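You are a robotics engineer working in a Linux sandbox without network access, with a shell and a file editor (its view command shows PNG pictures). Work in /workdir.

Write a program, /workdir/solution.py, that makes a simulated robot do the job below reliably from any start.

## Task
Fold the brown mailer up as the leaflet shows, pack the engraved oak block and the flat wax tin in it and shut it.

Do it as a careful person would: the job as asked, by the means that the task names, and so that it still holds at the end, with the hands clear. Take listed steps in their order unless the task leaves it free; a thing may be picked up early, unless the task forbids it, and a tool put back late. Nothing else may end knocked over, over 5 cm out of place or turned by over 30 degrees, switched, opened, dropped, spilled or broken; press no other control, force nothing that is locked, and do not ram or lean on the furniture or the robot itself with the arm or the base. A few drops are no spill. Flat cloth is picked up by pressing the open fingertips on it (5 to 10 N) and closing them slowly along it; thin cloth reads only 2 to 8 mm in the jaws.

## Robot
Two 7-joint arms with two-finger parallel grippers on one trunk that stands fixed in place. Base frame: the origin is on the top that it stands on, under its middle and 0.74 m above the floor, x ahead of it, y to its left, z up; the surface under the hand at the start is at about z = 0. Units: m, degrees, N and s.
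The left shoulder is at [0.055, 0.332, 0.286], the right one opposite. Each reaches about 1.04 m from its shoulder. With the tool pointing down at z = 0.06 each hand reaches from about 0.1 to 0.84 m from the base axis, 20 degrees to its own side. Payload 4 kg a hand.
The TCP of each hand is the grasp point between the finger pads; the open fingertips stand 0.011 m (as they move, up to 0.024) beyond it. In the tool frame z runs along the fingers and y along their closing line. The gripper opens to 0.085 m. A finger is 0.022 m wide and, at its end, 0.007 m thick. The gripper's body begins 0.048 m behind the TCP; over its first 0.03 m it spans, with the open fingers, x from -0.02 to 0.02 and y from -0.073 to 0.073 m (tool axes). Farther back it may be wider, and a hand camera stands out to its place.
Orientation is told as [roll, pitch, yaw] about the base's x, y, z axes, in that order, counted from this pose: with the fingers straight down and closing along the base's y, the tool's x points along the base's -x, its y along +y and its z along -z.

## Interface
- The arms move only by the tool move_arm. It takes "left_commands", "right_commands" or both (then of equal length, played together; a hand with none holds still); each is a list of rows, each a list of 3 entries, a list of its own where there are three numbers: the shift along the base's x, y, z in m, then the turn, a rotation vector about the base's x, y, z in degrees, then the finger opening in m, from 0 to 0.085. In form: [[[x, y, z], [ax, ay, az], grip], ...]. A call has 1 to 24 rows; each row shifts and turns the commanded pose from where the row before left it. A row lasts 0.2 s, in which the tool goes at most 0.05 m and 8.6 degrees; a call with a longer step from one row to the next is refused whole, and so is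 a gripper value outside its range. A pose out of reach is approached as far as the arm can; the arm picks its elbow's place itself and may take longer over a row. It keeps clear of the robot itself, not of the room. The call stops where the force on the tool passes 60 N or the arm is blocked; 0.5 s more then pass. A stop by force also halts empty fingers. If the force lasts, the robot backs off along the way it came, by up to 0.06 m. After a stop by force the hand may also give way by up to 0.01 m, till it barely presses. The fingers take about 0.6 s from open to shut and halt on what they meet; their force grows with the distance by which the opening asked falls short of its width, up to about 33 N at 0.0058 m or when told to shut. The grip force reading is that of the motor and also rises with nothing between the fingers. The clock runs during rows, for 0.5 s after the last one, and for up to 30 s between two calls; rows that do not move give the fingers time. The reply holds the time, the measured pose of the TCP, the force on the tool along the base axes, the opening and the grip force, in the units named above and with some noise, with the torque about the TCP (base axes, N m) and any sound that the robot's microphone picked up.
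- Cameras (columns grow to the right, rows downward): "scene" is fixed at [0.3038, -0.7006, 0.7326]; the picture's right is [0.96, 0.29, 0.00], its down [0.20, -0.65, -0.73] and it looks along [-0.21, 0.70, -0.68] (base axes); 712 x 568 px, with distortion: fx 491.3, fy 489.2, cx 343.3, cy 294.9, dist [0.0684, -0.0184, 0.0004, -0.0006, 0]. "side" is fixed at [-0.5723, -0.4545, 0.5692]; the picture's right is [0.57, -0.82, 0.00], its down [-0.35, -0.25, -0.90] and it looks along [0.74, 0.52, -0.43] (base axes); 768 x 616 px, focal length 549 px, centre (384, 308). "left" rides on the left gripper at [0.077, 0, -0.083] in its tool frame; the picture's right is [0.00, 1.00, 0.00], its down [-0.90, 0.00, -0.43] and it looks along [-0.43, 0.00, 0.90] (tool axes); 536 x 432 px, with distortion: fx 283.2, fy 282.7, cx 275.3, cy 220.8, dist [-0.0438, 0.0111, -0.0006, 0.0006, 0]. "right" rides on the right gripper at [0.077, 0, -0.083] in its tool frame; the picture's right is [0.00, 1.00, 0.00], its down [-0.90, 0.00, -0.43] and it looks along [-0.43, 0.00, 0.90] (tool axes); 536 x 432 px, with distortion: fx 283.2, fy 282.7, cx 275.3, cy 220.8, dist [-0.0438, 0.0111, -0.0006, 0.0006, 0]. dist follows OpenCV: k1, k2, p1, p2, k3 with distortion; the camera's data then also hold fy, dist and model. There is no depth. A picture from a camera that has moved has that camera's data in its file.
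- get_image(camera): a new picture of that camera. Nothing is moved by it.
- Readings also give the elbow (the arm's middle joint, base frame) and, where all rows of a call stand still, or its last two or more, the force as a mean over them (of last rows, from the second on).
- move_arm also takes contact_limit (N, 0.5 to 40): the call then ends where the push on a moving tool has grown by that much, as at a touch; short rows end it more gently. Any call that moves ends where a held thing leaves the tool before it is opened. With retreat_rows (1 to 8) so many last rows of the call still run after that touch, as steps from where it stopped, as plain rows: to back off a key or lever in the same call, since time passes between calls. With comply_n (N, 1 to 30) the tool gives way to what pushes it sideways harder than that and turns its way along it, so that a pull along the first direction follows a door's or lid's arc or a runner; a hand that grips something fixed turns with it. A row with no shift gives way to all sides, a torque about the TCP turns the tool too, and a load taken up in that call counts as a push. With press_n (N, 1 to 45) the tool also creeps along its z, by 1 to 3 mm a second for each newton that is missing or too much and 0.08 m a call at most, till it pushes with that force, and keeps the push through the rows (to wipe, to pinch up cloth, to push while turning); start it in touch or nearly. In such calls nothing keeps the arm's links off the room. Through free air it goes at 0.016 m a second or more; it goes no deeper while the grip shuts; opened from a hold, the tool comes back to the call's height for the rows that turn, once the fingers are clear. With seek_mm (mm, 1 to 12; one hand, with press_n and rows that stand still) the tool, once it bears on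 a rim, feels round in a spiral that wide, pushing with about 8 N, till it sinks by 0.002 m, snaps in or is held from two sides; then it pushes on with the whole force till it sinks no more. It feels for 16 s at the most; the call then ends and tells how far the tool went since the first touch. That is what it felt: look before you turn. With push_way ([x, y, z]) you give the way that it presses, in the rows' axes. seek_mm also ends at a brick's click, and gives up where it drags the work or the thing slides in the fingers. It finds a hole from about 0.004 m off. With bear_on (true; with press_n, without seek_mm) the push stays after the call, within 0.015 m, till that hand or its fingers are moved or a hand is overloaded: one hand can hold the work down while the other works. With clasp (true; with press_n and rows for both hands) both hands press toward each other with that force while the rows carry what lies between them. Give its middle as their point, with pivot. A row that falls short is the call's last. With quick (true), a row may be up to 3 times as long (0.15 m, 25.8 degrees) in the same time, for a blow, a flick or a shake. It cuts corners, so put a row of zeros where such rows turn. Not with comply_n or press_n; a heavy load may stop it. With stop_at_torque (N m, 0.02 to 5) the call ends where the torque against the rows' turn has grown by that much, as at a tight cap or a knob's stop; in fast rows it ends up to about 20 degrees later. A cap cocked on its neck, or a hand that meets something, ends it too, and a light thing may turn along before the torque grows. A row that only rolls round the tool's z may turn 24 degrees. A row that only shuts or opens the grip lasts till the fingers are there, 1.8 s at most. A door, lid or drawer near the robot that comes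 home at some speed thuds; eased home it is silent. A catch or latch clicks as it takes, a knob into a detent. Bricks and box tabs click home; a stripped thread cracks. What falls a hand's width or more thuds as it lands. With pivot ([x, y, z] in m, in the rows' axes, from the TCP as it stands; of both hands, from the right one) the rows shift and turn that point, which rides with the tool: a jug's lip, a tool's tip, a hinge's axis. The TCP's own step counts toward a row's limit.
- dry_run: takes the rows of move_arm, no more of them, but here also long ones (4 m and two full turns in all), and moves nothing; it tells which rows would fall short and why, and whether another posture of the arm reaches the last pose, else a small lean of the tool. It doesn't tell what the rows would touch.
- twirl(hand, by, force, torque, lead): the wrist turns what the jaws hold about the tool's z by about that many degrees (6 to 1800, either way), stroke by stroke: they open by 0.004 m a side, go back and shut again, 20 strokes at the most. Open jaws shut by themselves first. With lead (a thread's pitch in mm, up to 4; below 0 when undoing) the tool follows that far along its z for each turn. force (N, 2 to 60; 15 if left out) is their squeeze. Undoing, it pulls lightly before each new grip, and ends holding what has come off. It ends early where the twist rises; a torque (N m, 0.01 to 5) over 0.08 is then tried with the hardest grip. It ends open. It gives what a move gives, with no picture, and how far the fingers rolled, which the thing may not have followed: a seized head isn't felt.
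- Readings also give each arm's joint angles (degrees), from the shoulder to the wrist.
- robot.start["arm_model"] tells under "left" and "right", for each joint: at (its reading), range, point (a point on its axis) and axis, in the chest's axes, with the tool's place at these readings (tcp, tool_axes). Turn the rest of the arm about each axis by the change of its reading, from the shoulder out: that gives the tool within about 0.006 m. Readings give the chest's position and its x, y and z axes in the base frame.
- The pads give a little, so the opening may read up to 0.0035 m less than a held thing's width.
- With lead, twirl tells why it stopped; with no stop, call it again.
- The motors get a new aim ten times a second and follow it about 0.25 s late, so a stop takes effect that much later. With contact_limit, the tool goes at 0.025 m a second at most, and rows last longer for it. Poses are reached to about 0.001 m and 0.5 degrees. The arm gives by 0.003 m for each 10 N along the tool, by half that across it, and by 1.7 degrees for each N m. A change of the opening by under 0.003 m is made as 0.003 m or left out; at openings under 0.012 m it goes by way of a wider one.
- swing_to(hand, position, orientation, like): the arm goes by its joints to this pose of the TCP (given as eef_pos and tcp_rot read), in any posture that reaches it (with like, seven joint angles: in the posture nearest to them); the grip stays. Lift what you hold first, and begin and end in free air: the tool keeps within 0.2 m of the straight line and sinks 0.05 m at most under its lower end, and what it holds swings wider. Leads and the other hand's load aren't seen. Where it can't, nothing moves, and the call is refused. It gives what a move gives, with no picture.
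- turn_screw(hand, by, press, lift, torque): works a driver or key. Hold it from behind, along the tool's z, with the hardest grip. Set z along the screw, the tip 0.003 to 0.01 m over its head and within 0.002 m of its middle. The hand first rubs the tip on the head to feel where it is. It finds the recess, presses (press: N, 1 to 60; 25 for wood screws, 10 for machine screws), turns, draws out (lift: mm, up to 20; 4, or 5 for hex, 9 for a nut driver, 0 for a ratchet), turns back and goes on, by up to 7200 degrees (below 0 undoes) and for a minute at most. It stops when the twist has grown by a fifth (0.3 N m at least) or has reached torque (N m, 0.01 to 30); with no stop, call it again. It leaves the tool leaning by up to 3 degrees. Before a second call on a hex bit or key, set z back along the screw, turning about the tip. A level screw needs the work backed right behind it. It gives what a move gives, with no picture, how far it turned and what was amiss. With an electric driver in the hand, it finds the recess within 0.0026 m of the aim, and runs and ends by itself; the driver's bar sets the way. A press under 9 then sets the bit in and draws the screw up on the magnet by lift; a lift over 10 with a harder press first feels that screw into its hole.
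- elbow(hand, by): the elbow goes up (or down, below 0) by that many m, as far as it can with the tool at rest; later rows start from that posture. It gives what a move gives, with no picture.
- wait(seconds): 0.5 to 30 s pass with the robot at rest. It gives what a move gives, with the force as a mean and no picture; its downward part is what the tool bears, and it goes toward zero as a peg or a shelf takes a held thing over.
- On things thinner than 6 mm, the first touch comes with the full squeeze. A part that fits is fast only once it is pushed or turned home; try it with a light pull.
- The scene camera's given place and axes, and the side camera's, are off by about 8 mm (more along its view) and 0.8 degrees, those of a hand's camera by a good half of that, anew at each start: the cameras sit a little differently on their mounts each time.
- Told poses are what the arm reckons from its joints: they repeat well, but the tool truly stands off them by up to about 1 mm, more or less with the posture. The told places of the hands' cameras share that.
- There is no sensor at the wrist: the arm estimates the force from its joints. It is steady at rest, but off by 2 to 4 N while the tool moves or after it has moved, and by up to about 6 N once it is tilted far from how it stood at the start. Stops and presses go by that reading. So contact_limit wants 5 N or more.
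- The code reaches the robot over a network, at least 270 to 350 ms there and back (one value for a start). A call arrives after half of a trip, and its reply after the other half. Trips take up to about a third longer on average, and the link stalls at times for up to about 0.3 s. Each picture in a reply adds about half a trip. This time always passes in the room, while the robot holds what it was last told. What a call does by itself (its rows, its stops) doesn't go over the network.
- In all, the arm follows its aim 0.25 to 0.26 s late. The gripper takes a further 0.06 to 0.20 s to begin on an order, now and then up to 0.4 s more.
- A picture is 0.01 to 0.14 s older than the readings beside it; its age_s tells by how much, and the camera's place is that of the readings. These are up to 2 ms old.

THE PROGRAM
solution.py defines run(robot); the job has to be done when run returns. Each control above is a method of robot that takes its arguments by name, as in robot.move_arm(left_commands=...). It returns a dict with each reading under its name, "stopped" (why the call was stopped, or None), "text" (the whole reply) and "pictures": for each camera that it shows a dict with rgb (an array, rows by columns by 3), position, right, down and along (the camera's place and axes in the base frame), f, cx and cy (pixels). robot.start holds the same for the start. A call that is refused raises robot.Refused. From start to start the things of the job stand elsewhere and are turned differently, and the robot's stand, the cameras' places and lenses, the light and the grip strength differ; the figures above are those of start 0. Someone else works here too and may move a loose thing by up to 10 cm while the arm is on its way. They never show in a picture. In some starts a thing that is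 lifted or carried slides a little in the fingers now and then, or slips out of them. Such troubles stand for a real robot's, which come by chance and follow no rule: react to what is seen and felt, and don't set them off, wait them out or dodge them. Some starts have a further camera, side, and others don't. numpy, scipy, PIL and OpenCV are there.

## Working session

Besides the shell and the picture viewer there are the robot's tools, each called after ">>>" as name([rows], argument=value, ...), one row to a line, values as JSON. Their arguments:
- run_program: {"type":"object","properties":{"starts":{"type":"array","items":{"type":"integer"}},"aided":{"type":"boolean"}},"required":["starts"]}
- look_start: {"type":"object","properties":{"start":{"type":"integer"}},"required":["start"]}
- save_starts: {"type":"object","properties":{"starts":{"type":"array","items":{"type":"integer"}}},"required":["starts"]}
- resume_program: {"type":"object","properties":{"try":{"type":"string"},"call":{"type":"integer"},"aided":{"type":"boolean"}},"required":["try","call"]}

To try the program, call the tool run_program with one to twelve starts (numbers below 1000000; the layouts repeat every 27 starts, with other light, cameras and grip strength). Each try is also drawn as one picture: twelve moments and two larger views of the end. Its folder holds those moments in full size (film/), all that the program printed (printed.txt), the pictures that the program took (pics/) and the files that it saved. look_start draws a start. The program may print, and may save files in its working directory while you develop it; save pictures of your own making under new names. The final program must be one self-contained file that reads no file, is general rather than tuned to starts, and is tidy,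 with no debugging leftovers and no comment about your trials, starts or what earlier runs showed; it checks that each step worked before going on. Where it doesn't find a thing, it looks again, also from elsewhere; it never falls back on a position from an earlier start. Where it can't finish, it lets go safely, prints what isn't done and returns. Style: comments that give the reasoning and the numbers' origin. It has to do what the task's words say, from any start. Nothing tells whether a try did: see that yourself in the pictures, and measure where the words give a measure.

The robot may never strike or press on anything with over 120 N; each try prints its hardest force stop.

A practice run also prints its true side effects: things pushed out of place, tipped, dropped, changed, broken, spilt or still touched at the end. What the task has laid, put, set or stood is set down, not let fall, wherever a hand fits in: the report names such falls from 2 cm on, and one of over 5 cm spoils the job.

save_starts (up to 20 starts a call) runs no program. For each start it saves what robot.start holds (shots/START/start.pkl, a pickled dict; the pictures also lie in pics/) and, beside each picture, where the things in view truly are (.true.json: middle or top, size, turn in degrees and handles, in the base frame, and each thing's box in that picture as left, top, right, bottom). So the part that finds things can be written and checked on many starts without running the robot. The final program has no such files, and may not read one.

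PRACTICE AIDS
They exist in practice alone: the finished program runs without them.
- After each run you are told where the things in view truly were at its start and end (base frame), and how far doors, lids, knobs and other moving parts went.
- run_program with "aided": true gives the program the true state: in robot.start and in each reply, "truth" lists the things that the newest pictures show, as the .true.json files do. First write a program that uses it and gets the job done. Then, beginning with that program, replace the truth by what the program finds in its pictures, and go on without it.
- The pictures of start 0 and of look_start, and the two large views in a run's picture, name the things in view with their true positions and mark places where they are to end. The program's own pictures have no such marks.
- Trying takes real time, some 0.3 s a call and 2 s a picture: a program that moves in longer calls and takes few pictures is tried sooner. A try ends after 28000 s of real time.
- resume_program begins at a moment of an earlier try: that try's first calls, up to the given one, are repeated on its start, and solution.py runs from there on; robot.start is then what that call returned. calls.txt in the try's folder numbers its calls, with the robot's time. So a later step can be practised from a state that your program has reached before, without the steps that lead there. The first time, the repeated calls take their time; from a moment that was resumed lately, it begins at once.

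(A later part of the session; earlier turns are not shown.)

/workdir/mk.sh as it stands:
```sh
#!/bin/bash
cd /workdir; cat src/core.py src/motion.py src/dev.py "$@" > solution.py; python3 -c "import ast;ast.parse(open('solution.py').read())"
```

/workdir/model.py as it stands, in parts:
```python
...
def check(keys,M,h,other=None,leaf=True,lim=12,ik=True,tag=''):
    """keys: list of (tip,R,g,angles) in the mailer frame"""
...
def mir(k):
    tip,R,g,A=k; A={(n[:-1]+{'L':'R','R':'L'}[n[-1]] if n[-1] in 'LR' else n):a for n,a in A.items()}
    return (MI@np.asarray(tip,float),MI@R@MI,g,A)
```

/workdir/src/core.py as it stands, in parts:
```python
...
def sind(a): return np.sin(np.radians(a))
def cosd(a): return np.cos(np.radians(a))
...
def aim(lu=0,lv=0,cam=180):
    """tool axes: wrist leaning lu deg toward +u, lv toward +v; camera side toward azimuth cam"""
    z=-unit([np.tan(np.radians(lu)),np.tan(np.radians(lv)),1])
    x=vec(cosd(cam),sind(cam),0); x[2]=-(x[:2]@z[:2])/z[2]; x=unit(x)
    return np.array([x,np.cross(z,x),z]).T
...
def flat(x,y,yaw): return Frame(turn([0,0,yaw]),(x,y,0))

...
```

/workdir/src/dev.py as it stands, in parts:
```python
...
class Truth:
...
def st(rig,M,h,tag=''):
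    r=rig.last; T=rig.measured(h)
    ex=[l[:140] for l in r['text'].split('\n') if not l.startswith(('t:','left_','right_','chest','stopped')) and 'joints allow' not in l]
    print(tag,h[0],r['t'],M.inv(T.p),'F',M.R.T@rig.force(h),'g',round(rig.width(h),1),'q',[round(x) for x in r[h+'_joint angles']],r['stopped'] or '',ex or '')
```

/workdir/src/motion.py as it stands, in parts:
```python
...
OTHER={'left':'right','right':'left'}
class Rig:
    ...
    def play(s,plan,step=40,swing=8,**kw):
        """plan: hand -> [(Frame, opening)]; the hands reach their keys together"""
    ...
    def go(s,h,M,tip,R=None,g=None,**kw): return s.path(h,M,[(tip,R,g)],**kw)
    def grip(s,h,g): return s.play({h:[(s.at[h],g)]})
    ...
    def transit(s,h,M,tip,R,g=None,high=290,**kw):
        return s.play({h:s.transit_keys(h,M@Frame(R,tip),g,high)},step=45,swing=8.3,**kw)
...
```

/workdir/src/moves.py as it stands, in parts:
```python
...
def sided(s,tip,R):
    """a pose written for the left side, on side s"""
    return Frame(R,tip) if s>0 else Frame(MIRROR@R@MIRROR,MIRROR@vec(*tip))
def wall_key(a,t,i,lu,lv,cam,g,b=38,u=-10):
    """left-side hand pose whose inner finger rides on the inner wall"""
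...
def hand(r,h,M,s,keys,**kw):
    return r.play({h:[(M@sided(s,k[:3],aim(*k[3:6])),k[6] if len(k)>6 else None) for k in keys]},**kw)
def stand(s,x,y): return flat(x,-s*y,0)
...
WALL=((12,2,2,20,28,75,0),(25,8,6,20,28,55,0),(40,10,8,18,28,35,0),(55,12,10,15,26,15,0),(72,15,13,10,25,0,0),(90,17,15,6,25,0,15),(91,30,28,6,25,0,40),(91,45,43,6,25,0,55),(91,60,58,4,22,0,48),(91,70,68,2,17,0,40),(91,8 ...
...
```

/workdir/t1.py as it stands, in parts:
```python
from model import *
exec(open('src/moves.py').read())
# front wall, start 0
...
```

View /workdir/v/a.png

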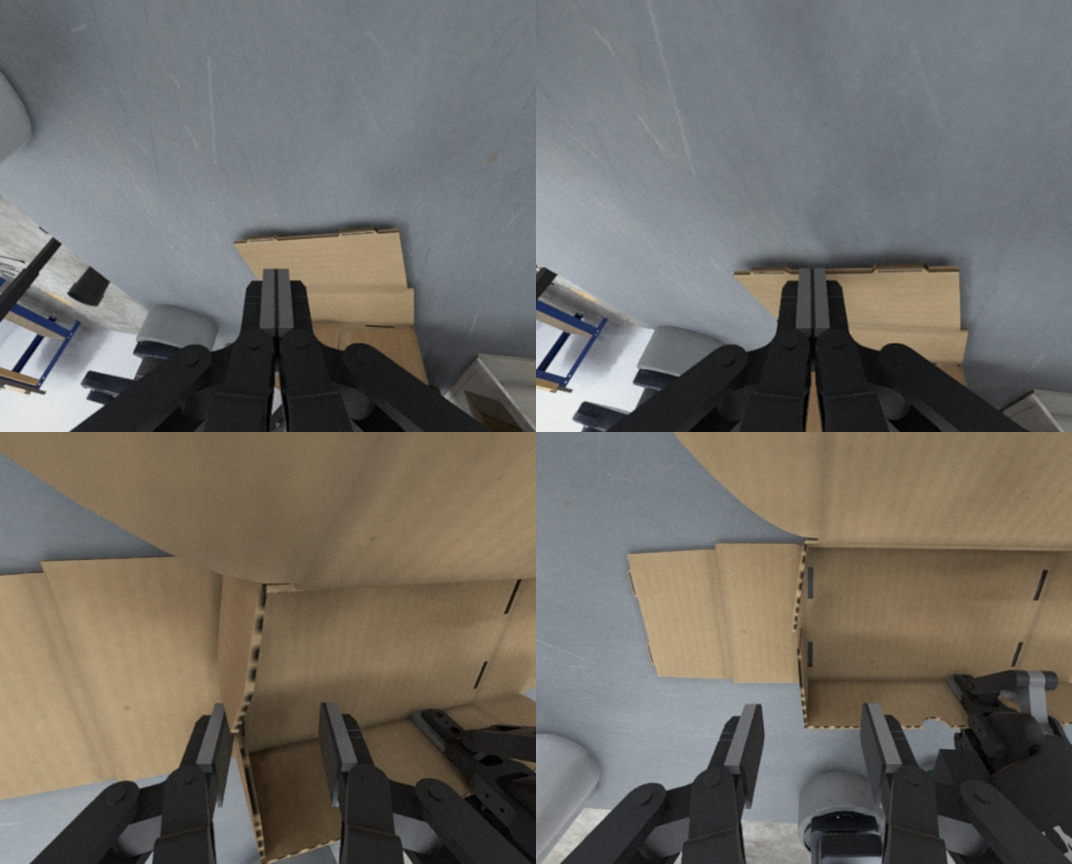

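```bash
cd /workdir; python3 - <<'E'
s=open('src/moves.py').read()
a=s.index("WALL=(")
s=s[:a]+'''WALL=((4,10,9,20,32,80,0,28),(15,13,12,20,31,65,0,28),(30,15,14,19,29,45,0,28),(45,17,16,16,27,25,0,30),(60,19,18,13,25,8,0,35),(75,21,20,10,25,0,0,40),(90,23,22,6,25,0,20,44),(91,34,32,6,25,0,50,45),(91,46,44,6,25,0,66,45),(91,60,58,4,22,0,57,45),(91,70,68,2,17,0,45,45),(91,80,78,0,10,0,29,45),(91,87,85,0,3,0,17,45))
def side_wall(r,T,s,G):
    h='left' if s>0 else 'right'; o=OTHER[h]; M=stand(s,232,66)
    P=sided(s,(-5,265,20),aim(7,0,90)); r.transit(h,M,P.p,P.R,0,high=130)
    key=lambda a,rad,un=2.5:(-5,103.2+rad*cosd(a)+11,1.5+rad*sind(a)-un,7,0,90)
    hand(r,h,M,s,[key(0,149,2),key(0,135.5,2)],step=6); st(r,M,h); T('touch',h)
    K=[key(*x) for x in((1,135.5,2),(3,135.3),(6,135),(12,134),(20,131.5),(28,128.5),(35,125))]
    hand(r,h,M,s,K[:4],step=9); st(r,M,h); T('12',h)
    hand(r,h,M,s,K[4:],step=9); st(r,M,h); r.robot.wait(seconds=2); T('35',h)
    hand(r,h,M,s,[key(25,136),key(15,146),key(8,158),(-7,270,10,20,32,80)],step=15); st(r,M,h); T('free',h)
    K=[sided(s,*wall_key(*k,u=0)) for k in WALL]
    def part(i,j): r.play({h:[(M@K[k],WALL[k][6]) for k in range(i,j)]},step=14); st(r,M,h); T(str(WALL[j-1][:3]),h)
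    for i,j in((0,1),(1,4),(4,7),(7,9),(9,11),(11,12),(12,13)): part(i,j)
    r.go(h,M,(0,s*99,22),sided(s,(0,0,0),aim(0,0,0)).R,14); r.grip(h,0); st(r,M,h); T('pinched',h)
    r.grip(h,45); st(r,M,h); r.go(h,M,(0,s*99,130)); T('free',h); T('free','scene')
'''
open('src/moves.py','w').write(s)
E
cat > e4.py <<'E'
def run(robot):
    r=Rig(robot); T=Truth(r); side_wall(r,T,1,None)
E
./mk.sh src/moves.py e4.py; cat > t2.py <<'E'
from model import *
exec(open('src/moves.py').read())
M=flat(232,66,0); A0=dict(front=90,back=83,lid=-43,bearL=85,bearR=85,fearL=85,fearR=85)
H=mir(((-61.4,-45,4),aim(0,0,-90),3,A0))
K=[((-5,250,1),aim(7,0,90),0,A0)]
for k in WALL:
    A=dict(A0,outerL=k[0],topL=k[1],innerL=k[2]); K.append((*wall_key(*k,u=0),k[6],A))
check([mir(k) for k in K],M,'right',H,tag='wall')
E
python3 t2.py
```

```text
== wall right
[  -5 -250    1] W258 35 32 0 142 -19 13 -106 | pad/innerR -2
[  -9 -233    0] W262 -28 53 -36 141 -12 12 -65 | fol/innerR -0, spr/innerR 2
[  -9 -222   30] W263 -25 45 -37 141 -20 17 -50 | fol/innerR -0, coup/innerR 4
[  -9 -200   62] W268 -16 35 -33 140 -33 24 -29 | fol/innerR -0, coup/innerR 5
[   0 -173   85] W280 0 25 -21 138 -44 31 -8 | fol/innerR -1, coup/innerR 9
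[   0 -143  104] W290 17 19 -10 136 -47 34 4 | pad/innerR 1
[   0 -108  112] W297 29 17 -5 135 -51 32 9 | pad/innerR 0
[  0 -81 104] W293 37 18 -4 136 -59 25 12 | pad/innerR -0
[  0 -79  79] W286 38 23 -4 137 -71 22 25 | pad/innerR -1, pad/topR 1, pad/outerR 1, pad/bearR 9, pad/fearR 12
[ -1 -79  54] W278 38 28 -3 139 -87 21 42 | pad/innerR -1, pad/fearR 5, pad/bearR 5, pad/outerR 8
[  0 -81  36] W278 44 29 -1 139 -94 18 47 | pad/innerR 0, pad/bearR 2, pad/fearR 2, pad/outerR 5
[  0 -86  29] W287 49 29 0 137 -82 13 31 | pad/innerR 0, pad/bearR 1, pad/fearR 1, pad/outerR 4
[  0 -92  25] W308 65 29 13 134 -53 15 -3 | pad/fearR -0, pad/bearR -0, pad/innerR 0, pad/outerR 2, spr/innerR 8, spr/topR 8, spr/bearR 8, spr/fearR 9, pad/topR 10, spr/outerR 10
[  0 -97  24] W338 72 31 19 128 -31 22 -28 | pad/bearR -1, pad/fearR -1, pad/innerR 0, pad/outerR 1, spr/bearR 3, spr/innerR 3, spr/topR 3, spr/outerR 4, spr/fearR 4, fol/topR 5, drv/other 40
```

>>> resume_program(try="028_start0", call=108, aided=true)

```text
start 0: the program ran to its end; ended at 257 s after 31 calls; force stops 0; side effects: sample mailer front is still touched; picture: runs/029_start0/film.png
truly, at the start (base frame, m): brown mailer middle [0.201, 0.155, 0.002], turned -99.0 degrees; engraved oak block middle [0.17, 0.595, 0.01], turned 96.0 degrees; brown mailer inside top [0.205, 0.154, 0.003], turned -99.0 degrees; flat wax tin middle [0.037, -0.109, 0.01], turned -10.0 degrees; brown mailer right lid wing middle [0.37, 0.01, 0.002], turned to 0.0 degrees (shut 90.0, open 0.0); brown mailer lid middle [0.388, 0.126, 0.002], turned to -0.0 degrees (shut 90.0, open 0.0); brown mailer right back ear middle [0.274, 0.014, 0.002], turned to 0.0 degrees (shut 90.0, open 0.0); brown mailer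 back wall middle [0.296, 0.14, 0.002], turned to -0.0 degrees (shut 90.0, open 0.0); brown mailer tuck flap middle [0.476, 0.112, 0.002], turned to -0.0 degrees (shut 90.0, open 0.0); brown mailer left lid wing middle [0.406, 0.241, 0.002], turned to 0.0 degrees (shut 90.0, open 0.0); brown mailer right outer wall middle [0.18, 0.019, 0.002], turned to 0.0 degrees (shut 90.0, open 0.0); brown mailer right wall top middle [0.175, -0.017, 0.002], turned to 0.0 degrees (shut 90.0, open 0.0); brown mailer left back ear middle [0.314, 0.266, 0.002], turned to 0.0 degrees (shut 90.0, open 0.0); brown mailer right inner wall middle [0.169, -0.053, 0.002], turned to 0.0 degrees (shut 90.0, open 0.0); mailer leaflet middle [0.431, -0.262, 0.133], turned -95.0 degrees; brown mailer left outer wall middle [0.223, 0.29, 0.002], turned to 0.0 degrees (shut 90.0, open 0.0)
truly, at the end (base frame, m): brown mailer middle [0.232, -0.066, 0.002], turned -90.0 degrees; engraved oak block middle [0.17, 0.595, 0.01], turned 96.0 degrees; brown mailer inside top [0.236, -0.066, 0.003], turned -90.0 degrees; flat wax tin middle [0.037, -0.109, 0.01], turned -10.0 degrees; brown mailer front wall middle [0.17, -0.066, 0.035], turned to 89.6 degrees (shut 90.0, open 0.0); brown mailer right front ear middle [0.17, -0.194, 0.034], turned to 0.0 degrees (shut 90.0, open 0.0); brown mailer right outer wall middle [0.232, -0.203, 0.002], turned to 0.1 degrees (shut 90.0, open 0.0); brown mailer left back ear middle [0.271, 0.037, 0.037], turned to 83.9 degrees (shut 90.0, open 0.0); brown mailer left front ear middle [0.198, 0.036, 0.034], turned to 84.8 degrees (shut 90.0, open 0.0); brown mailer left lid wing middle [0.35, 0.051, 0.105], turned to -0.2 degrees (shut 90.0, open 0.0); brown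 mailer back wall middle [0.298, -0.066, 0.035], turned to 82.0 degrees (shut 90.0, open 0.0); brown mailer right wall top middle [0.232, -0.24, 0.002], turned to -0.0 degrees (shut 90.0, open 0.0); brown mailer left outer wall middle [0.232, 0.071, 0.002], turned to 0.0 degrees (shut 90.0, open 0.0); brown mailer lid middle [0.35, -0.066, 0.105], turned to -43.6 degrees (shut 90.0, open 0.0); brown mailer right back ear middle [0.315, -0.187, 0.031], turned to -39.3 degrees (shut 90.0, open 0.0); brown mailer left wall top middle [0.232, 0.108, 0.002], turned to 7.7 degrees (shut 90.0, open 0.0)
truly, parts that move: brown mailer right lid wing turns from 90 (shut) to 0 (open) degrees: 0 at the start, 0 to 0.1 on the way, 0.1 at the end; brown mailer lid turns from 90 (shut) to 0 (open) degrees: -0 at the start, -44.2 to -0 on the way, -43.6 at the end; brown mailer right back ear turns from 90 (shut) to 0 (open) degrees: 0 at the start, -41.4 to 0 on the way, -39.3 at the end; brown mailer back wall turns from 90 (shut) to 0 (open) degrees: -0 at the start, -0 to 87.6 on the way, 82 at the end; brown mailer tuck flap turns from 90 (shut) to 0 (open) degrees: -0 at the start, -1.2 to -0 on the way, -1.2 at the end; brown mailer left lid wing turns from 90 (shut) to 0 (open) degrees: 0 at the start, -0.2 to 0.1 on the way, -0.2 at the end; brown mailer right outer wall turns from 90 (shut) to 0 (open) degrees: 0 at the start, 0 to 0.1 on the way, 0.1 at the end; brown mailer right wall top turns from 90 (shut) to 0 (open) degrees: 0 at the start, 0 to 0 on the way, -0 at the end
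 outerL=5 topL=7
 l 224.8 [ -5.5 216.2  70.3] F [ 0.6  0.5 -1.3] g 0.0 q [37, 19, -4, 135, -6, 31, -126]  
TRUE 35 (array([231.8, -67. ]), 0, 'z', 0.002, 'tilt', 0) back=82 bearL=84 bearR=-39 fearL=85 front=90 innerL=-2 topL=9
 l 231.6 [ -6.4 269.8  10. ] F [ 0.2 -0.2 -1.1] g 0.0 q [-39, 53, -41, 139, 9, 19, -81]  
TRUE free (array([231.8, -66.2]), 0, 'z', 0.002, 'tilt', 0) back=82 bearL=84 bearR=-39 fearL=85 front=90 innerL=-2 topL=9
 l 233.7 [ -8.8 238.6   6.3] F [ 1.2 12.6 21.9] g 0.0 q [-31, 53, -41, 140, 6, 14, -84]  
TRUE (4, 10, 9) (array([231.8, -66.2]), 0, 'z', 0.002, 'tilt', 0) back=82 bearL=84 bearR=-39 fearL=85 front=90 innerL=-4 topL=3
 l 237.0 [  0.1 173.8  84.9] F [-0.1 -1.  -1.2] g 0.0 q [-28, 41, -63, 137, 15, 23, -72]  
TRUE (45, 17, 16) (array([231.8, -66.8]), 0, 'z', 0.002, 'tilt', 0) back=82 bearL=84 bearR=-39 fearL=85 front=90 innerL=-2 topL=8
 l 240.2 [ -0.   81.1 104.9] F [ 0.7 -2.6 -0.1] g 20.0 q [-4, 31, -60, 134, 23, 14, -70]  
TRUE (90, 23, 22) (array([231.8, -66.6]), 0, 'z', 0.002, 'tilt', 0) back=82 bearL=84 bearR=-39 fearL=85 front=90 lid=-44 topL=8
 l 242.4 [-0.7 78.8 53.7] F [-0.2 -2.1  0.3] g 66.4 q [9, 35, -42, 137, 27, 2, -70]  
TRUE (91, 46, 44) (array([231.8, -66.4]), 0, 'z', 0.002, 'tilt', 0) back=82 bearL=84 fearL=85 front=90 innerL=-2 lid=-44 topL=8
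 l 244.4 [-0.6 85.9 28.5] F [-0.3 -2.1 -0.1] g 45.1 q [30, 32, -26, 136, 23, 2, -74]  
TRUE (91, 70, 68) (array([231.8, -66.4]), 0, 'z', 0.002, 'tilt', 0) back=82 bearL=84 fearL=85 front=90 innerL=-2 lid=-44 topL=8
 l 246.5 [-0.2 91.9 24.8] F [ 0.1 -0.6 -0.5] g 29.3 q [41, 31, -18, 133, 22, 10, -77]  
TRUE (91, 80, 78) (array([231.8, -66.2]), 0, 'z', 0.002, 'tilt', 0) back=82 bearL=84 fearL=85 front=90 innerL=-2 lid=-44 topL=8
 l 248.6 [-0.1 97.1 23.8] F [ 1.9 -1.2 -1.5] g 17.2 q [44, 32, -19, 127, 24, 22, -82]  
TRUE (91, 87, 85) (array([231.8, -66.2]), 0, 'z', 0.002, 'tilt', 0) back=82 bearL=85 bearR=-39 fearL=85 front=90 innerL=-2 topL=8
 l 252.2 [-0.2 99.1 22.4] F [ 0.4 -1.7 -0.4] g 2.9 q [46, 33, -19, 125, 23, 25, -83]  
TRUE pinched (array([231.8, -66.2]), 0, 'z', 0.002, 'tilt', 0) back=82 bearL=90 bearR=-39 fearL=90 front=90 innerL=-2 topL=8
 l 254.4 [-0.2 99.2 22.4] F [ 0.6 -1.6 -0.6] g 44.9 q [46, 33, -19, 125, 23, 25, -83]  
TRUE free (array([231.8, -66.2]), 0, 'z', 0.002, 'tilt', 0) back=82 bearL=84 bearR=-39 fearL=85 front=90 lid=-44 topL=8
TRUE free (array([231.8, -66.2]), 0, 'z', 0.002, 'tilt', 0) back=82 bearL=84 bearR=-39 fearL=85 front=90 lid=-44 topL=8
```

```bash
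cd /workdir; ls; cat mk.sh; cat src/core.py src/motion.py src/dev.py
```

```text
chain.py
e1.py
e2.py
e3.py
e4.py
geo.py
lib0.py
lib1.py
mast.py
mk.sh
model.py
mont.py
pics
rect.py
runs
shots
solution.py
src
start0
summ.py
t1.py
t2.py
top.py
v
#!/bin/bash
cd /workdir; cat src/core.py src/motion.py src/dev.py "$@" > solution.py; python3 -c "import ast;ast.parse(open('solution.py').read())"
import numpy as np, cv2, time
from scipy.spatial.transform import Rotation

def sind(a): return np.sin(np.radians(a))
def cosd(a): return np.cos(np.radians(a))
def vec(*a): return np.array(a,float)
def unit(v):
    v=np.asarray(v,float); return v/np.linalg.norm(v)
def turn(v): return Rotation.from_rotvec(np.asarray(v,float),degrees=True).as_matrix()
def turn_of(R): return Rotation.from_matrix(R).as_rotvec(degrees=True)
def wrap(a): return (a+180)%360-180
DOWN=np.diag([-1.,1.,-1.])
def aim(lu=0,lv=0,cam=180):
    """tool axes: wrist leaning lu deg toward +u, lv toward +v; camera side toward azimuth cam"""
    z=-unit([np.tan(np.radians(lu)),np.tan(np.radians(lv)),1])
    x=vec(cosd(cam),sind(cam),0); x[2]=-(x[:2]@z[:2])/z[2]; x=unit(x)
    return np.array([x,np.cross(z,x),z]).T
def axes(z,x):
    z=unit(z); x=unit(np.asarray(x,float)-z*np.dot(x,z)); return np.array([x,np.cross(z,x),z]).T
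def tip_len(g):
    # four-bar finger: 57.5 mm link
    return 24-57.5*(1-np.sqrt(1-((g/2-5.6)/57.5)**2))
class Frame:
    def __init__(s,R=None,p=(0,0,0)):
        s.R=np.eye(3) if R is None else R; s.p=np.asarray(p,float)
    def __call__(s,q): return np.asarray(q,float)@s.R.T+s.p
    def inv(s,q): return (np.asarray(q,float)-s.p)@s.R
    def __matmul__(s,o): return Frame(s.R@o.R,s(o.p))
    def inverse(s): return Frame(s.R.T,-s.p@s.R)
    @property
    def yaw(s): return np.degrees(np.arctan2(s.R[1,0],s.R[0,0]))
def flat(x,y,yaw): return Frame(turn([0,0,yaw]),(x,y,0))

def _panels():
    P={'base':(None,None,None,[(-61.4,-103.2),(61.4,-103.2),(61.4,103.2),(-61.4,103.2)]),
       'front':('base',(-61.4,0),(-1,0),[(-61.4,-100),(-61.4,100),(-128.5,100),(-128.5,11),(-121,8),(-117.5,0),(-121,-8),(-128.5,-11),(-128.5,-100)]),
       'back':('base',(61.4,0),(1,0),[(61.4,-100),(128.5,-100),(128.5,100),(61.4,100)]),
       'lid':('back',(128.5,0),(1,0),[(128.5,-92),(248,-92),(248,92),(128.5,92)]),
       'tuck':('lid',(248,0),(1,0),[(248,-88),(291,-88),(305,-82),(311,-68),(311,68),(305,82),(291,88),(248,88)])}
    for s,n in((1,'L'),(-1,'R')):
        m=lambda pts:[(u,s*v) for u,v in pts][::s]
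        P['fear'+n]=('front',(0,s*100),(0,s),m([(-65,100),(-65,158.5),(-111,158.5),(-126,132),(-127,100)]))
        P['bear'+n]=('back',(0,s*100),(0,s),m([(65,100),(127,100),(126,132),(111,158.5),(65,158.5)]))
        P['outer'+n]=('base',(0,s*103.2),(0,s),m([(-63,103.2),(63,103.2),(63,170.2),(-63,170.2)]))
        P['top'+n]=('outer'+n,(0,s*170.2),(0,s),m([(-60,170.2),(60,170.2),(60,177),(-60,177)]))
        P['inner'+n]=('top'+n,(0,s*177),(0,s),m([(-59,177),(59,177),(56,243.5),(-56,243.5)]))
        P['wing'+n]=('lid',(0,s*92),(0,s),m([(131,92),(243,92),(223,151),(185,151),(165,143),(145,122),(131,95)]))
    return P
PANELS=_panels()
def panel_frames(ang):
    F={}
    for n,(par,h,d,_) in PANELS.items():
        if par is None: F[n]=Frame(); continue
        R=turn(np.cross([*d,0],[0,0,1])*ang.get(n,0)); h=vec(*h,1.5)
        F[n]=F[par]@Frame(R,h-R@h)
    return F
TIP=24.
BASE={'left':vec(60,330,286),'right':vec(60,-330,286)}
SIDE={'left':1,'right':-1}
OTHER={'left':'right','right':'left'}
class Rig:
    def __init__(s,robot):
        s.robot=robot; s.last=robot.start; s.at={}; s.g={}
        for h in BASE: s.at[h]=s.measured(h); s.g[h]=min(85,s.last[h+'_grip_width']*1000)
    def measured(s,h):
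        R=Rotation.from_euler('xyz',s.last[h+'_tcp_rot'],degrees=True).as_matrix()@DOWN
        return Frame(R,vec(*s.last[h+'_eef_pos'])*1000+R[:,2]*TIP)
    def width(s,h): return s.last[h+'_grip_width']*1000
    def force(s,h): return vec(*s.last[h+'_force'])
    def play(s,plan,step=40,swing=8,**kw):
        """plan: hand -> [(Frame, opening)]; the hands reach their keys together"""
        R={h:[] for h in plan}; now={h:(s.at[h],s.g[h]) for h in plan}
        for i in range(max(map(len,plan.values()))):
            leg={}; n=1
            for h,keys in plan.items():
                (T,g),(K,g1)=now[h],keys[min(i,len(keys)-1)]
                now[h]=K,g if g1 is None else g1
                leg[h]=T,g,turn_of(K.R@T.R.T),K.p-T.p,now[h][1]-g
                n=int(max(n,np.ceil(np.linalg.norm(leg[h][3])/step),np.ceil(np.linalg.norm(leg[h][2])/swing)))
            for h,(T,g,rv,d,dg) in leg.items():
                R[h]+=[(Frame(turn(rv*j/n)@T.R,T.p+d*j/n),g+dg*j/n) for j in range(1,n+1)]
        n=len(R[h])
        for i in range(0,n,24):
            cmd={}
            for h in R:
                T=s.at[h]; cmd[h+'_commands']=rows=[]
                for K,g in R[h][i:i+24]:
                    rows.append([list((K.p-K.R[:,2]*TIP-T.p+T.R[:,2]*TIP)/1000),list(turn_of(K.R@T.R.T)),float(np.clip(g,0,85))/1000]); T=K
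                s.at[h],s.g[h]=T,g
            s.last=s.robot.move_arm(**cmd,**kw)
            if s.last['stopped']:
                for h in R: s.at[h]=s.measured(h)
                return False
        return True
    def path(s,h,M,keys,**kw):
        """keys: (tip[,R[,g]]) in frame M"""
        out=[]; R=M.R.T@s.at[h].R
        for k in keys:
            R=R if len(k)<2 or k[1] is None else k[1]
            out.append((M@Frame(R,k[0]),k[2] if len(k)>2 else None))
        return s.play({h:out},**kw)
    def go(s,h,M,tip,R=None,g=None,**kw): return s.path(h,M,[(tip,R,g)],**kw)
    def grip(s,h,g): return s.play({h:[(s.at[h],g)]})
    def posture(s,h,T):
        """lean toward x, y and camera bearing counted from the arm's outward direction"""
        z=-T.R[:,2]; W=T.p+334*z-BASE[h]; out=np.degrees(np.arctan2(W[1],W[0]))
        return vec(np.degrees(np.arctan2(z[0],z[2])),np.degrees(np.arctan2(z[1],z[2])),out+wrap(np.degrees(np.arctan2(T.R[1,0],T.R[0,0]))-out))
    def transit_keys(s,h,T,g=None,high=290):
        A=s.at[h]; a,b=s.posture(h,A),s.posture(h,T)
        up=vec(*A.p[:2],max(high,A.p[2])); over=vec(*T.p[:2],max(high,T.p[2]))
        n=int(max(1,np.ceil(np.abs(b-a).max()/24)))
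        keys=[(Frame(A.R,up),None)] if up[2]>A.p[2]+1 else []
        keys+=[(Frame(aim(*(a+(b-a)*i/n)),up+(over-up)*i/n),g) for i in range(1,n+1)]
        return keys+([(T,g)] if over[2]>T.p[2]+1 else [])
    def transit(s,h,M,tip,R,g=None,high=290,**kw):
        return s.play({h:s.transit_keys(h,M@Frame(R,tip),g,high)},step=45,swing=8.3,**kw)
    def press(s,h,M,tip,depth=10):
        """down to a touch, then `depth` mm further"""
        s.go(h,M,vec(*tip)-vec(0,0,8),contact_limit=7,step=5)
        z=s.at[h].p[2]
        s.go(h,M,(tip[0],tip[1],z-depth),step=5)
        return z
WORLD=Frame()
def _sync(s,h): s.at[h]=s.measured(h)
Rig.sync=_sync
np.set_printoptions(suppress=True,precision=1,linewidth=200)
SHORT={'front wall':'front','back wall':'back','lid':'lid','tuck flap':'tuck'}
for a,n in(('left','L'),('right','R')):
    for k,v in(('front ear','fear'),('back ear','bear'),('outer wall','outer'),('wall top','top'),('inner wall','inner'),('lid wing','wing')): SHORT[a+' '+k]=v+n
class Truth:
    def __init__(s,rig): s.rig=rig; s.ang={}; s.things={}; s.M=None
    def take(s,lst,tag='',pr=True):
        th={x['name']:x for x in lst}; s.things.update(th); new={}
        for k,x in th.items():
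            if 'now' in x and k[13:] in SHORT: new[SHORT[k[13:]]]=x['now']
        s.ang.update(new); m=th.get('brown mailer')
        if m:
            yaw=m['yaw']+90; c=vec(*m['centre'])*1000
            F=panel_frames(s.ang); A=[(0,0)];B=[c[:2]]
            for k,x in th.items():
                if 'pivot' in x and k[13:] in('left outer wall','right outer wall','back wall','front wall'):
                    A.append(PANELS[SHORT[k[13:]]][1]); B.append(vec(*x['pivot'][:2])*1000)
            A=np.array(A,float);B=np.array(B)
            s.M=flat(*(B-A@turn([0,0,yaw])[:2,:2].T).mean(0),yaw)
        if pr: print('TRUE',tag,(s.M.p[:2],round(s.M.yaw),'z',m['centre'][2],'tilt',m['tilt']) if m else None,' '.join(f'{k}={v:.0f}' for k,v in sorted(new.items()) if abs(v)>1))
        return s.M
    def __call__(s,tag='',cam='scene',pr=True): return s.take(s.rig.robot.get_image(camera=cam)['truth'],tag,pr)
def st(rig,M,h,tag=''):
    r=rig.last; T=rig.measured(h)
    ex=[l[:140] for l in r['text'].split('\n') if not l.startswith(('t:','left_','right_','chest','stopped')) and 'joints allow' not in l]
    print(tag,h[0],r['t'],M.inv(T.p),'F',M.R.T@rig.force(h),'g',round(rig.width(h),1),'q',[round(x) for x in r[h+'_joint angles']],r['stopped'] or '',ex or '')
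```

```bash
cd /workdir; cat src/moves.py; cat e1.py; cat e4.py; head -40 runs/029_start0/printed.txt
```

```text
def behind(ang,name,uv,R,gap=0):
    """fingertip centre that touches the outside of a panel at its flat position uv"""
    F=panel_frames(ang)[name]; n=-F.R[:,2]
    a,b=n@R[:,0],n@R[:,1]
    return F((*uv,0))+n*gap+R[:,0]*11*np.clip(a*4,-1,1)+R[:,1]*7*np.clip(b*4,-1,1)
MIRROR=np.diag([1,-1,1.])
def sided(s,tip,R):
    """a pose written for the left side, on side s"""
    return Frame(R,tip) if s>0 else Frame(MIRROR@R@MIRROR,MIRROR@vec(*tip))
def wall_key(a,t,i,lu,lv,cam,g,b=38,u=-10):
    """left-side hand pose whose inner finger rides on the inner wall"""
    F=panel_frames(dict(outerL=a,topL=t,innerL=i))['innerL']; R=aim(lu,lv,cam); d=a+t+i
    up=unit(np.cross(R[:,2],[1,0,0])); up*=-np.sign(up[1])
    thick=abs(up@R[:,0])*11+abs(up@R[:,1])*7
    if d<90-lv: at,side,s=66.5,thick+4*abs(up@R[:,1]),66.5-b-7
    elif d<180-lv: at,side,s=b+7,thick,0
    else: at,side,s=b,0,0
    return F((u,177+at,0))-up*(side+g/2)-R[:,2]*(tip_len(g)-24-s),R
def pinch_front(r,h,M,s,v=-45):
    """hand h grips the front wall on the side away from s"""
    P=lambda u,z:sided(s,(u,v,z),aim(0,0,-90))
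    r.transit(h,M,P(-68,95).p,P(0,0).R,55,high=130)
    r.path(h,M,[(P(-66,40).p,),(P(-61.4,6).p,)]); r.grip(h,0)
    return M.inverse()@r.at[h]
def hand(r,h,M,s,keys,**kw):
    return r.play({h:[(M@sided(s,k[:3],aim(*k[3:6])),k[6] if len(k)>6 else None) for k in keys]},**kw)
def stand(s,x,y): return flat(x,-s*y,0)
def carry(r,h,G,N): r.play({h:[(N@G,0)]},step=15,swing=4); return N
def let_go(r,h,M,s):
    r.grip(h,40); p=M.inv(r.at[h].p); r.go(h,M,(p[0]-4,p[1],100))
def ears(r,T,s,G):
    h='left' if s>0 else 'right'; o=OTHER[h]; n='L' if s>0 else 'R'
    M=carry(r,o,G,stand(s,205,54))
    P=sided(s,(-88,144,90),aim(0,0,30)); r.transit(h,M,P.p,P.R,0); st(r,M,h); T('',h)
    K=[(-86,144,32,0,0,30),(-76,144,32,0,0,30),(-54,145,32,0,0,30),(-30,131,32,0,0,30),(-17,113,32,0,6,30),(-15,93,32,0,9,30),(-26,71,32,0,12,30)]
    hand(r,h,M,s,K,step=15); st(r,M,h); r.robot.wait(seconds=4); T('140',h)
    hand(r,h,M,s,K[-2:3:-1]+[(-15,135,32,0,0,30),(-10,140,100,0,0,30)],step=20); T('free',h)
    K=[(195,50,(60,210,100,14,20,70)),(190,50,(130,200,60,3,36,100)),(190,50,(130,185,18,0,40,100)),(190,50,(130,122,16,0,40,100)),
       (205,54,(98,134,18,0,40,98)),(222,60,(77,142,20,3,39,92)),(232,66,(52,143,24,7,34,78)),(232,66,(32,132,28,8,28,62)),(232,66,(20,113,31,5,22,60)),
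       (232,66,(19,93,32,2,16,60)),(232,66,(29,69,32,0,12,60))]
    def both(K,**kw):
        r.play({h:[(stand(s,x,y)@sided(s,k[:3],aim(*k[3:])),0) for x,y,k in K],o:[(stand(s,x,y)@G,0) for x,y,k in K]},**kw); return stand(s,*K[-1][:2])
    M=both(K[:4],step=25); st(r,M,h); T('hook','scene')
    M=both(K[4:9],step=15); st(r,M,h); T('90','scene')
    M=both(K[9:],step=15); st(r,M,h); r.robot.wait(seconds=4); T('140','scene')
    hand(r,h,M,s,[K[-2][2],K[-3][2],(10,140,40,10,15,60),(0,150,130,10,10,60)],step=20); T('free',h)
    return M

def settle(r,h,T=None):
    """go to pose T by the joints, with the elbow on top"""
    T=T or r.at[h]; tcp=T.p-T.R[:,2]*TIP; W=T.p-T.R[:,2]*334-BASE[h]; d=np.linalg.norm(W)
    out=np.degrees(np.arctan2(W[1],W[0]))
    j4=180-np.degrees(np.arccos((421**2+314**2-d*d)/(2*421*314)))
    j2=np.degrees(np.arccos(W[2]/d)-np.arccos((421**2+d*d-314**2)/(2*421*d)))
    j7=wrap(np.degrees(np.arctan2(T.R[1,0],T.R[0,0]))-out)
    like=[-SIDE[h]*out,j2,0,j4,0,180-j2-j4,-SIDE[h]*j7]
    r.last=r.robot.swing_to(hand=h,position=list(tcp/1000),orientation=list(Rotation.from_matrix(T.R@DOWN).as_euler('xyz',degrees=True)),like=[float(x) for x in like])
    r.at[h]=T; print('like',np.round(like),r.last[h+'_joint angles'])
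WALL=((4,10,9,20,32,80,0,28),(15,13,12,20,31,65,0,28),(30,15,14,19,29,45,0,28),(45,17,16,16,27,25,0,30),(60,19,18,13,25,8,0,35),(75,21,20,10,25,0,0,40),(90,23,22,6,25,0,20,44),(91,34,32,6,25,0,50,45),(91,46,44,6,25,0,66,45),(91,60,58,4,22,0,57,45),(91,70,68,2,17,0,45,45),(91,80,78,0,10,0,29,45),(91,87,85,0,3,0,17,45))
def side_wall(r,T,s,G):
    h='left' if s>0 else 'right'; o=OTHER[h]; M=stand(s,232,66)
    P=sided(s,(-5,265,20),aim(7,0,90)); r.transit(h,M,P.p,P.R,0,high=130)
    key=lambda a,rad,un=2.5:(-5,103.2+rad*cosd(a)+11,1.5+rad*sind(a)-un,7,0,90)
    hand(r,h,M,s,[key(0,149,2),key(0,135.5,2)],step=6); st(r,M,h); T('touch',h)
    K=[key(*x) for x in((1,135.5,2),(3,135.3),(6,135),(12,134),(20,131.5),(28,128.5),(35,125))]
    hand(r,h,M,s,K[:4],step=9); st(r,M,h); T('12',h)
    hand(r,h,M,s,K[4:],step=9); st(r,M,h); r.robot.wait(seconds=2); T('35',h)
    hand(r,h,M,s,[key(25,136),key(15,146),key(8,158),(-7,270,10,20,32,80)],step=15); st(r,M,h); T('free',h)
    K=[sided(s,*wall_key(*k,u=0)) for k in WALL]
    def part(i,j): r.play({h:[(M@K[k],WALL[k][6]) for k in range(i,j)]},step=14); st(r,M,h); T(str(WALL[j-1][:3]),h)
    for i,j in((0,1),(1,4),(4,7),(7,9),(9,11),(11,12),(12,13)): part(i,j)
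    r.go(h,M,(0,s*99,22),sided(s,(0,0,0),aim(0,0,0)).R,14); r.grip(h,0); st(r,M,h); T('pinched',h)
    r.grip(h,45); st(r,M,h); r.go(h,M,(0,s*99,130)); T('free',h); T('free','scene')
def run(robot):
    r=Rig(robot); T=Truth(r); M=T.take(robot.start['truth'],pr=False)
    v0=-20; R=aim(0,0,180)
    r.play({'right':r.transit_keys('right',M@Frame(R,(-150,v0,290)),0),'left':r.transit_keys('left',Frame(aim(0,0,90),(330,300,290)),0)})
    M=T('start','right',pr=False)
    r.transit('left',M,(5,v0,25),aim(28,12,90)); r.go('left',M,(5,v0,12))
    r.press('left',M,(5,v0,6),11)
    r.go('right',M,(-148,v0,12)); r.go('right',M,(-146,v0,-1.2),step=5)
    K=[((-132.5,v0,-1.2),)]
    for a in range(5,133,5):
        if a<=90:
            ins=np.interp(a,[0,20,50,70],[7,8,6,0]); z=1.5+67*sind(a)-np.interp(a,[0,25,50,70],[2.7,4,6,14])
            K.append(((-61.4-11-67*cosd(a)-1.5*sind(a)+ins,v0,z),))
        else: K.append((behind({'front':a+3},'front',(-61.4-52,v0),R),))
    r.path('right',M,K[:7],step=7); st(r,M,'right'); T('30','right')
    r.path('right',M,K[7:11],step=7); st(r,M,'right'); T('50','right')
    r.path('right',M,K[11:15],step=7); st(r,M,'right'); T('70','right')
    r.path('right',M,K[15:],step=8); robot.wait(seconds=3); T('130','right')
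    r.path('right',M,[((-100,v0,54),),((-100,v0,120),)])
    r.go('left',M,(15,v0,70)); r.transit('left',WORLD,(330,300,290),aim(0,0,90))
    M=T('free','right')
    r.transit('right',M,(-68,-55,95),aim(0,0,90),55,high=130)
    r.path('right',M,[((-66,-55,40),),((-61.4,-55,8),)]); r.grip('right',0); st(r,M,'right'); M=T('pinched','right')
    G=M.inverse()@r.at['right']; N=flat(160,135,24)
    r.play({'right':[(N@G,0)]},step=12,swing=4); st(r,N,'right'); M=T('moved','right')
    r.grip('right',50); r.go('right',M,(-61.4,-55,100)); r.grip('right',0)
    r.transit('right',M,(-25,0,15),aim(-8,0,180),high=120)
    r.press('right',M,(-25,0,6),10); st(r,M,'right'); M=T('held','right')
    r.transit('left',M,(332,0,15),aim(0,0,180)); st(r,M,'left'); T('','left')
def run(robot):
    r=Rig(robot); T=Truth(r); side_wall(r,T,1,None)
 l 219.0 [ -5.  251.9   0.3] F [2.1 6.1 2.7] g 0.0 q [31, 32, -4, 142, -8, 12, -116]  
TRUE touch (array([231.8, -67. ]), 0, 'z', 0.002, 'tilt', 0) back=82 bearL=84 bearR=-40 fearL=85 front=90
 l 221.7 [ -5.6 247.6  26.3] F [ 1.7  3.7 -1.2] g 0.0 q [32, 26, -5, 141, -6, 19, -120]  
TRUE 12 (array([231.2, -68.2]), 0, 'z', 0.002, 'tilt', 0) back=82 bearL=84 bearR=-40 fearL=85 front=90 innerL=6 outerL=5 topL=7
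 l 224.8 [ -5.5 216.2  70.3] F [ 0.6  0.5 -1.3] g 0.0 q [37, 19, -4, 135, -6, 31, -126]  
TRUE 35 (array([231.8, -67. ]), 0, 'z', 0.002, 'tilt', 0) back=82 bearL=84 bearR=-39 fearL=85 front=90 innerL=-2 topL=9
 l 231.6 [ -6.4 269.8  10. ] F [ 0.2 -0.2 -1.1] g 0.0 q [-39, 53, -41, 139, 9, 19, -81]  
TRUE free (array([231.8, -66.2]), 0, 'z', 0.002, 'tilt', 0) back=82 bearL=84 bearR=-39 fearL=85 front=90 innerL=-2 topL=9
 l 233.7 [ -8.8 238.6   6.3] F [ 1.2 12.6 21.9] g 0.0 q [-31, 53, -41, 140, 6, 14, -84]  
TRUE (4, 10, 9) (array([231.8, -66.2]), 0, 'z', 0.002, 'tilt', 0) back=82 bearL=84 bearR=-39 fearL=85 front=90 innerL=-4 topL=3
 l 237.0 [  0.1 173.8  84.9] F [-0.1 -1.  -1.2] g 0.0 q [-28, 41, -63, 137, 15, 23, -72]  
TRUE (45, 17, 16) (array([231.8, -66.8]), 0, 'z', 0.002, 'tilt', 0) back=82 bearL=84 bearR=-39 fearL=85 front=90 innerL=-2 topL=8
 l 240.2 [ -0.   81.1 104.9] F [ 0.7 -2.6 -0.1] g 20.0 q [-4, 31, -60, 134, 23, 14, -70]  
TRUE (90, 23, 22) (array([231.8, -66.6]), 0, 'z', 0.002, 'tilt', 0) back=82 bearL=84 bearR=-39 fearL=85 front=90 lid=-44 topL=8
 l 242.4 [-0.7 78.8 53.7] F [-0.2 -2.1  0.3] g 66.4 q [9, 35, -42, 137, 27, 2, -70]  
TRUE (91, 46, 44) (array([231.8, -66.4]), 0, 'z', 0.002, 'tilt', 0) back=82 bearL=84 fearL=85 front=90 innerL=-2 lid=-44 topL=8
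 l 244.4 [-0.6 85.9 28.5] F [-0.3 -2.1 -0.1] g 45.1 q [30, 32, -26, 136, 23, 2, -74]  
TRUE (91, 70, 68) (array([231.8, -66.4]), 0, 'z', 0.002, 'tilt', 0) back=82 bearL=84 fearL=85 front=90 innerL=-2 lid=-44 topL=8
 l 246.5 [-0.2 91.9 24.8] F [ 0.1 -0.6 -0.5] g 29.3 q [41, 31, -18, 133, 22, 10, -77]  
TRUE (91, 80, 78) (array([231.8, -66.2]), 0, 'z', 0.002, 'tilt', 0) back=82 bearL=84 fearL=85 front=90 innerL=-2 lid=-44 topL=8
 l 248.6 [-0.1 97.1 23.8] F [ 1.9 -1.2 -1.5] g 17.2 q [44, 32, -19, 127, 24, 22, -82]  
TRUE (91, 87, 85) (array([231.8, -66.2]), 0, 'z', 0.002, 'tilt', 0) back=82 bearL=85 bearR=-39 fearL=85 front=90 innerL=-2 topL=8
 l 252.2 [-0.2 99.1 22.4] F [ 0.4 -1.7 -0.4] g 2.9 q [46, 33, -19, 125, 23, 25, -83]  
TRUE pinched (array([231.8, -66.2]), 0, 'z', 0.002, 'tilt', 0) back=82 bearL=90 bearR=-39 fearL=90 front=90 innerL=-2 topL=8
 l 254.4 [-0.2 99.2 22.4] F [ 0.6 -1.6 -0.6] g 44.9 q [46, 33, -19, 125, 23, 25, -83]  
TRUE free (array([231.8, -66.2]), 0, 'z', 0.002, 'tilt', 0) back=82 bearL=84 bearR=-39 fearL=85 front=90 lid=-44 topL=8
TRUE free (array([231.8, -66.2]), 0, 'z', 0.002, 'tilt', 0) back=82 bearL=84 bearR=-39 fearL=85 front=90 lid=-44 topL=8
```

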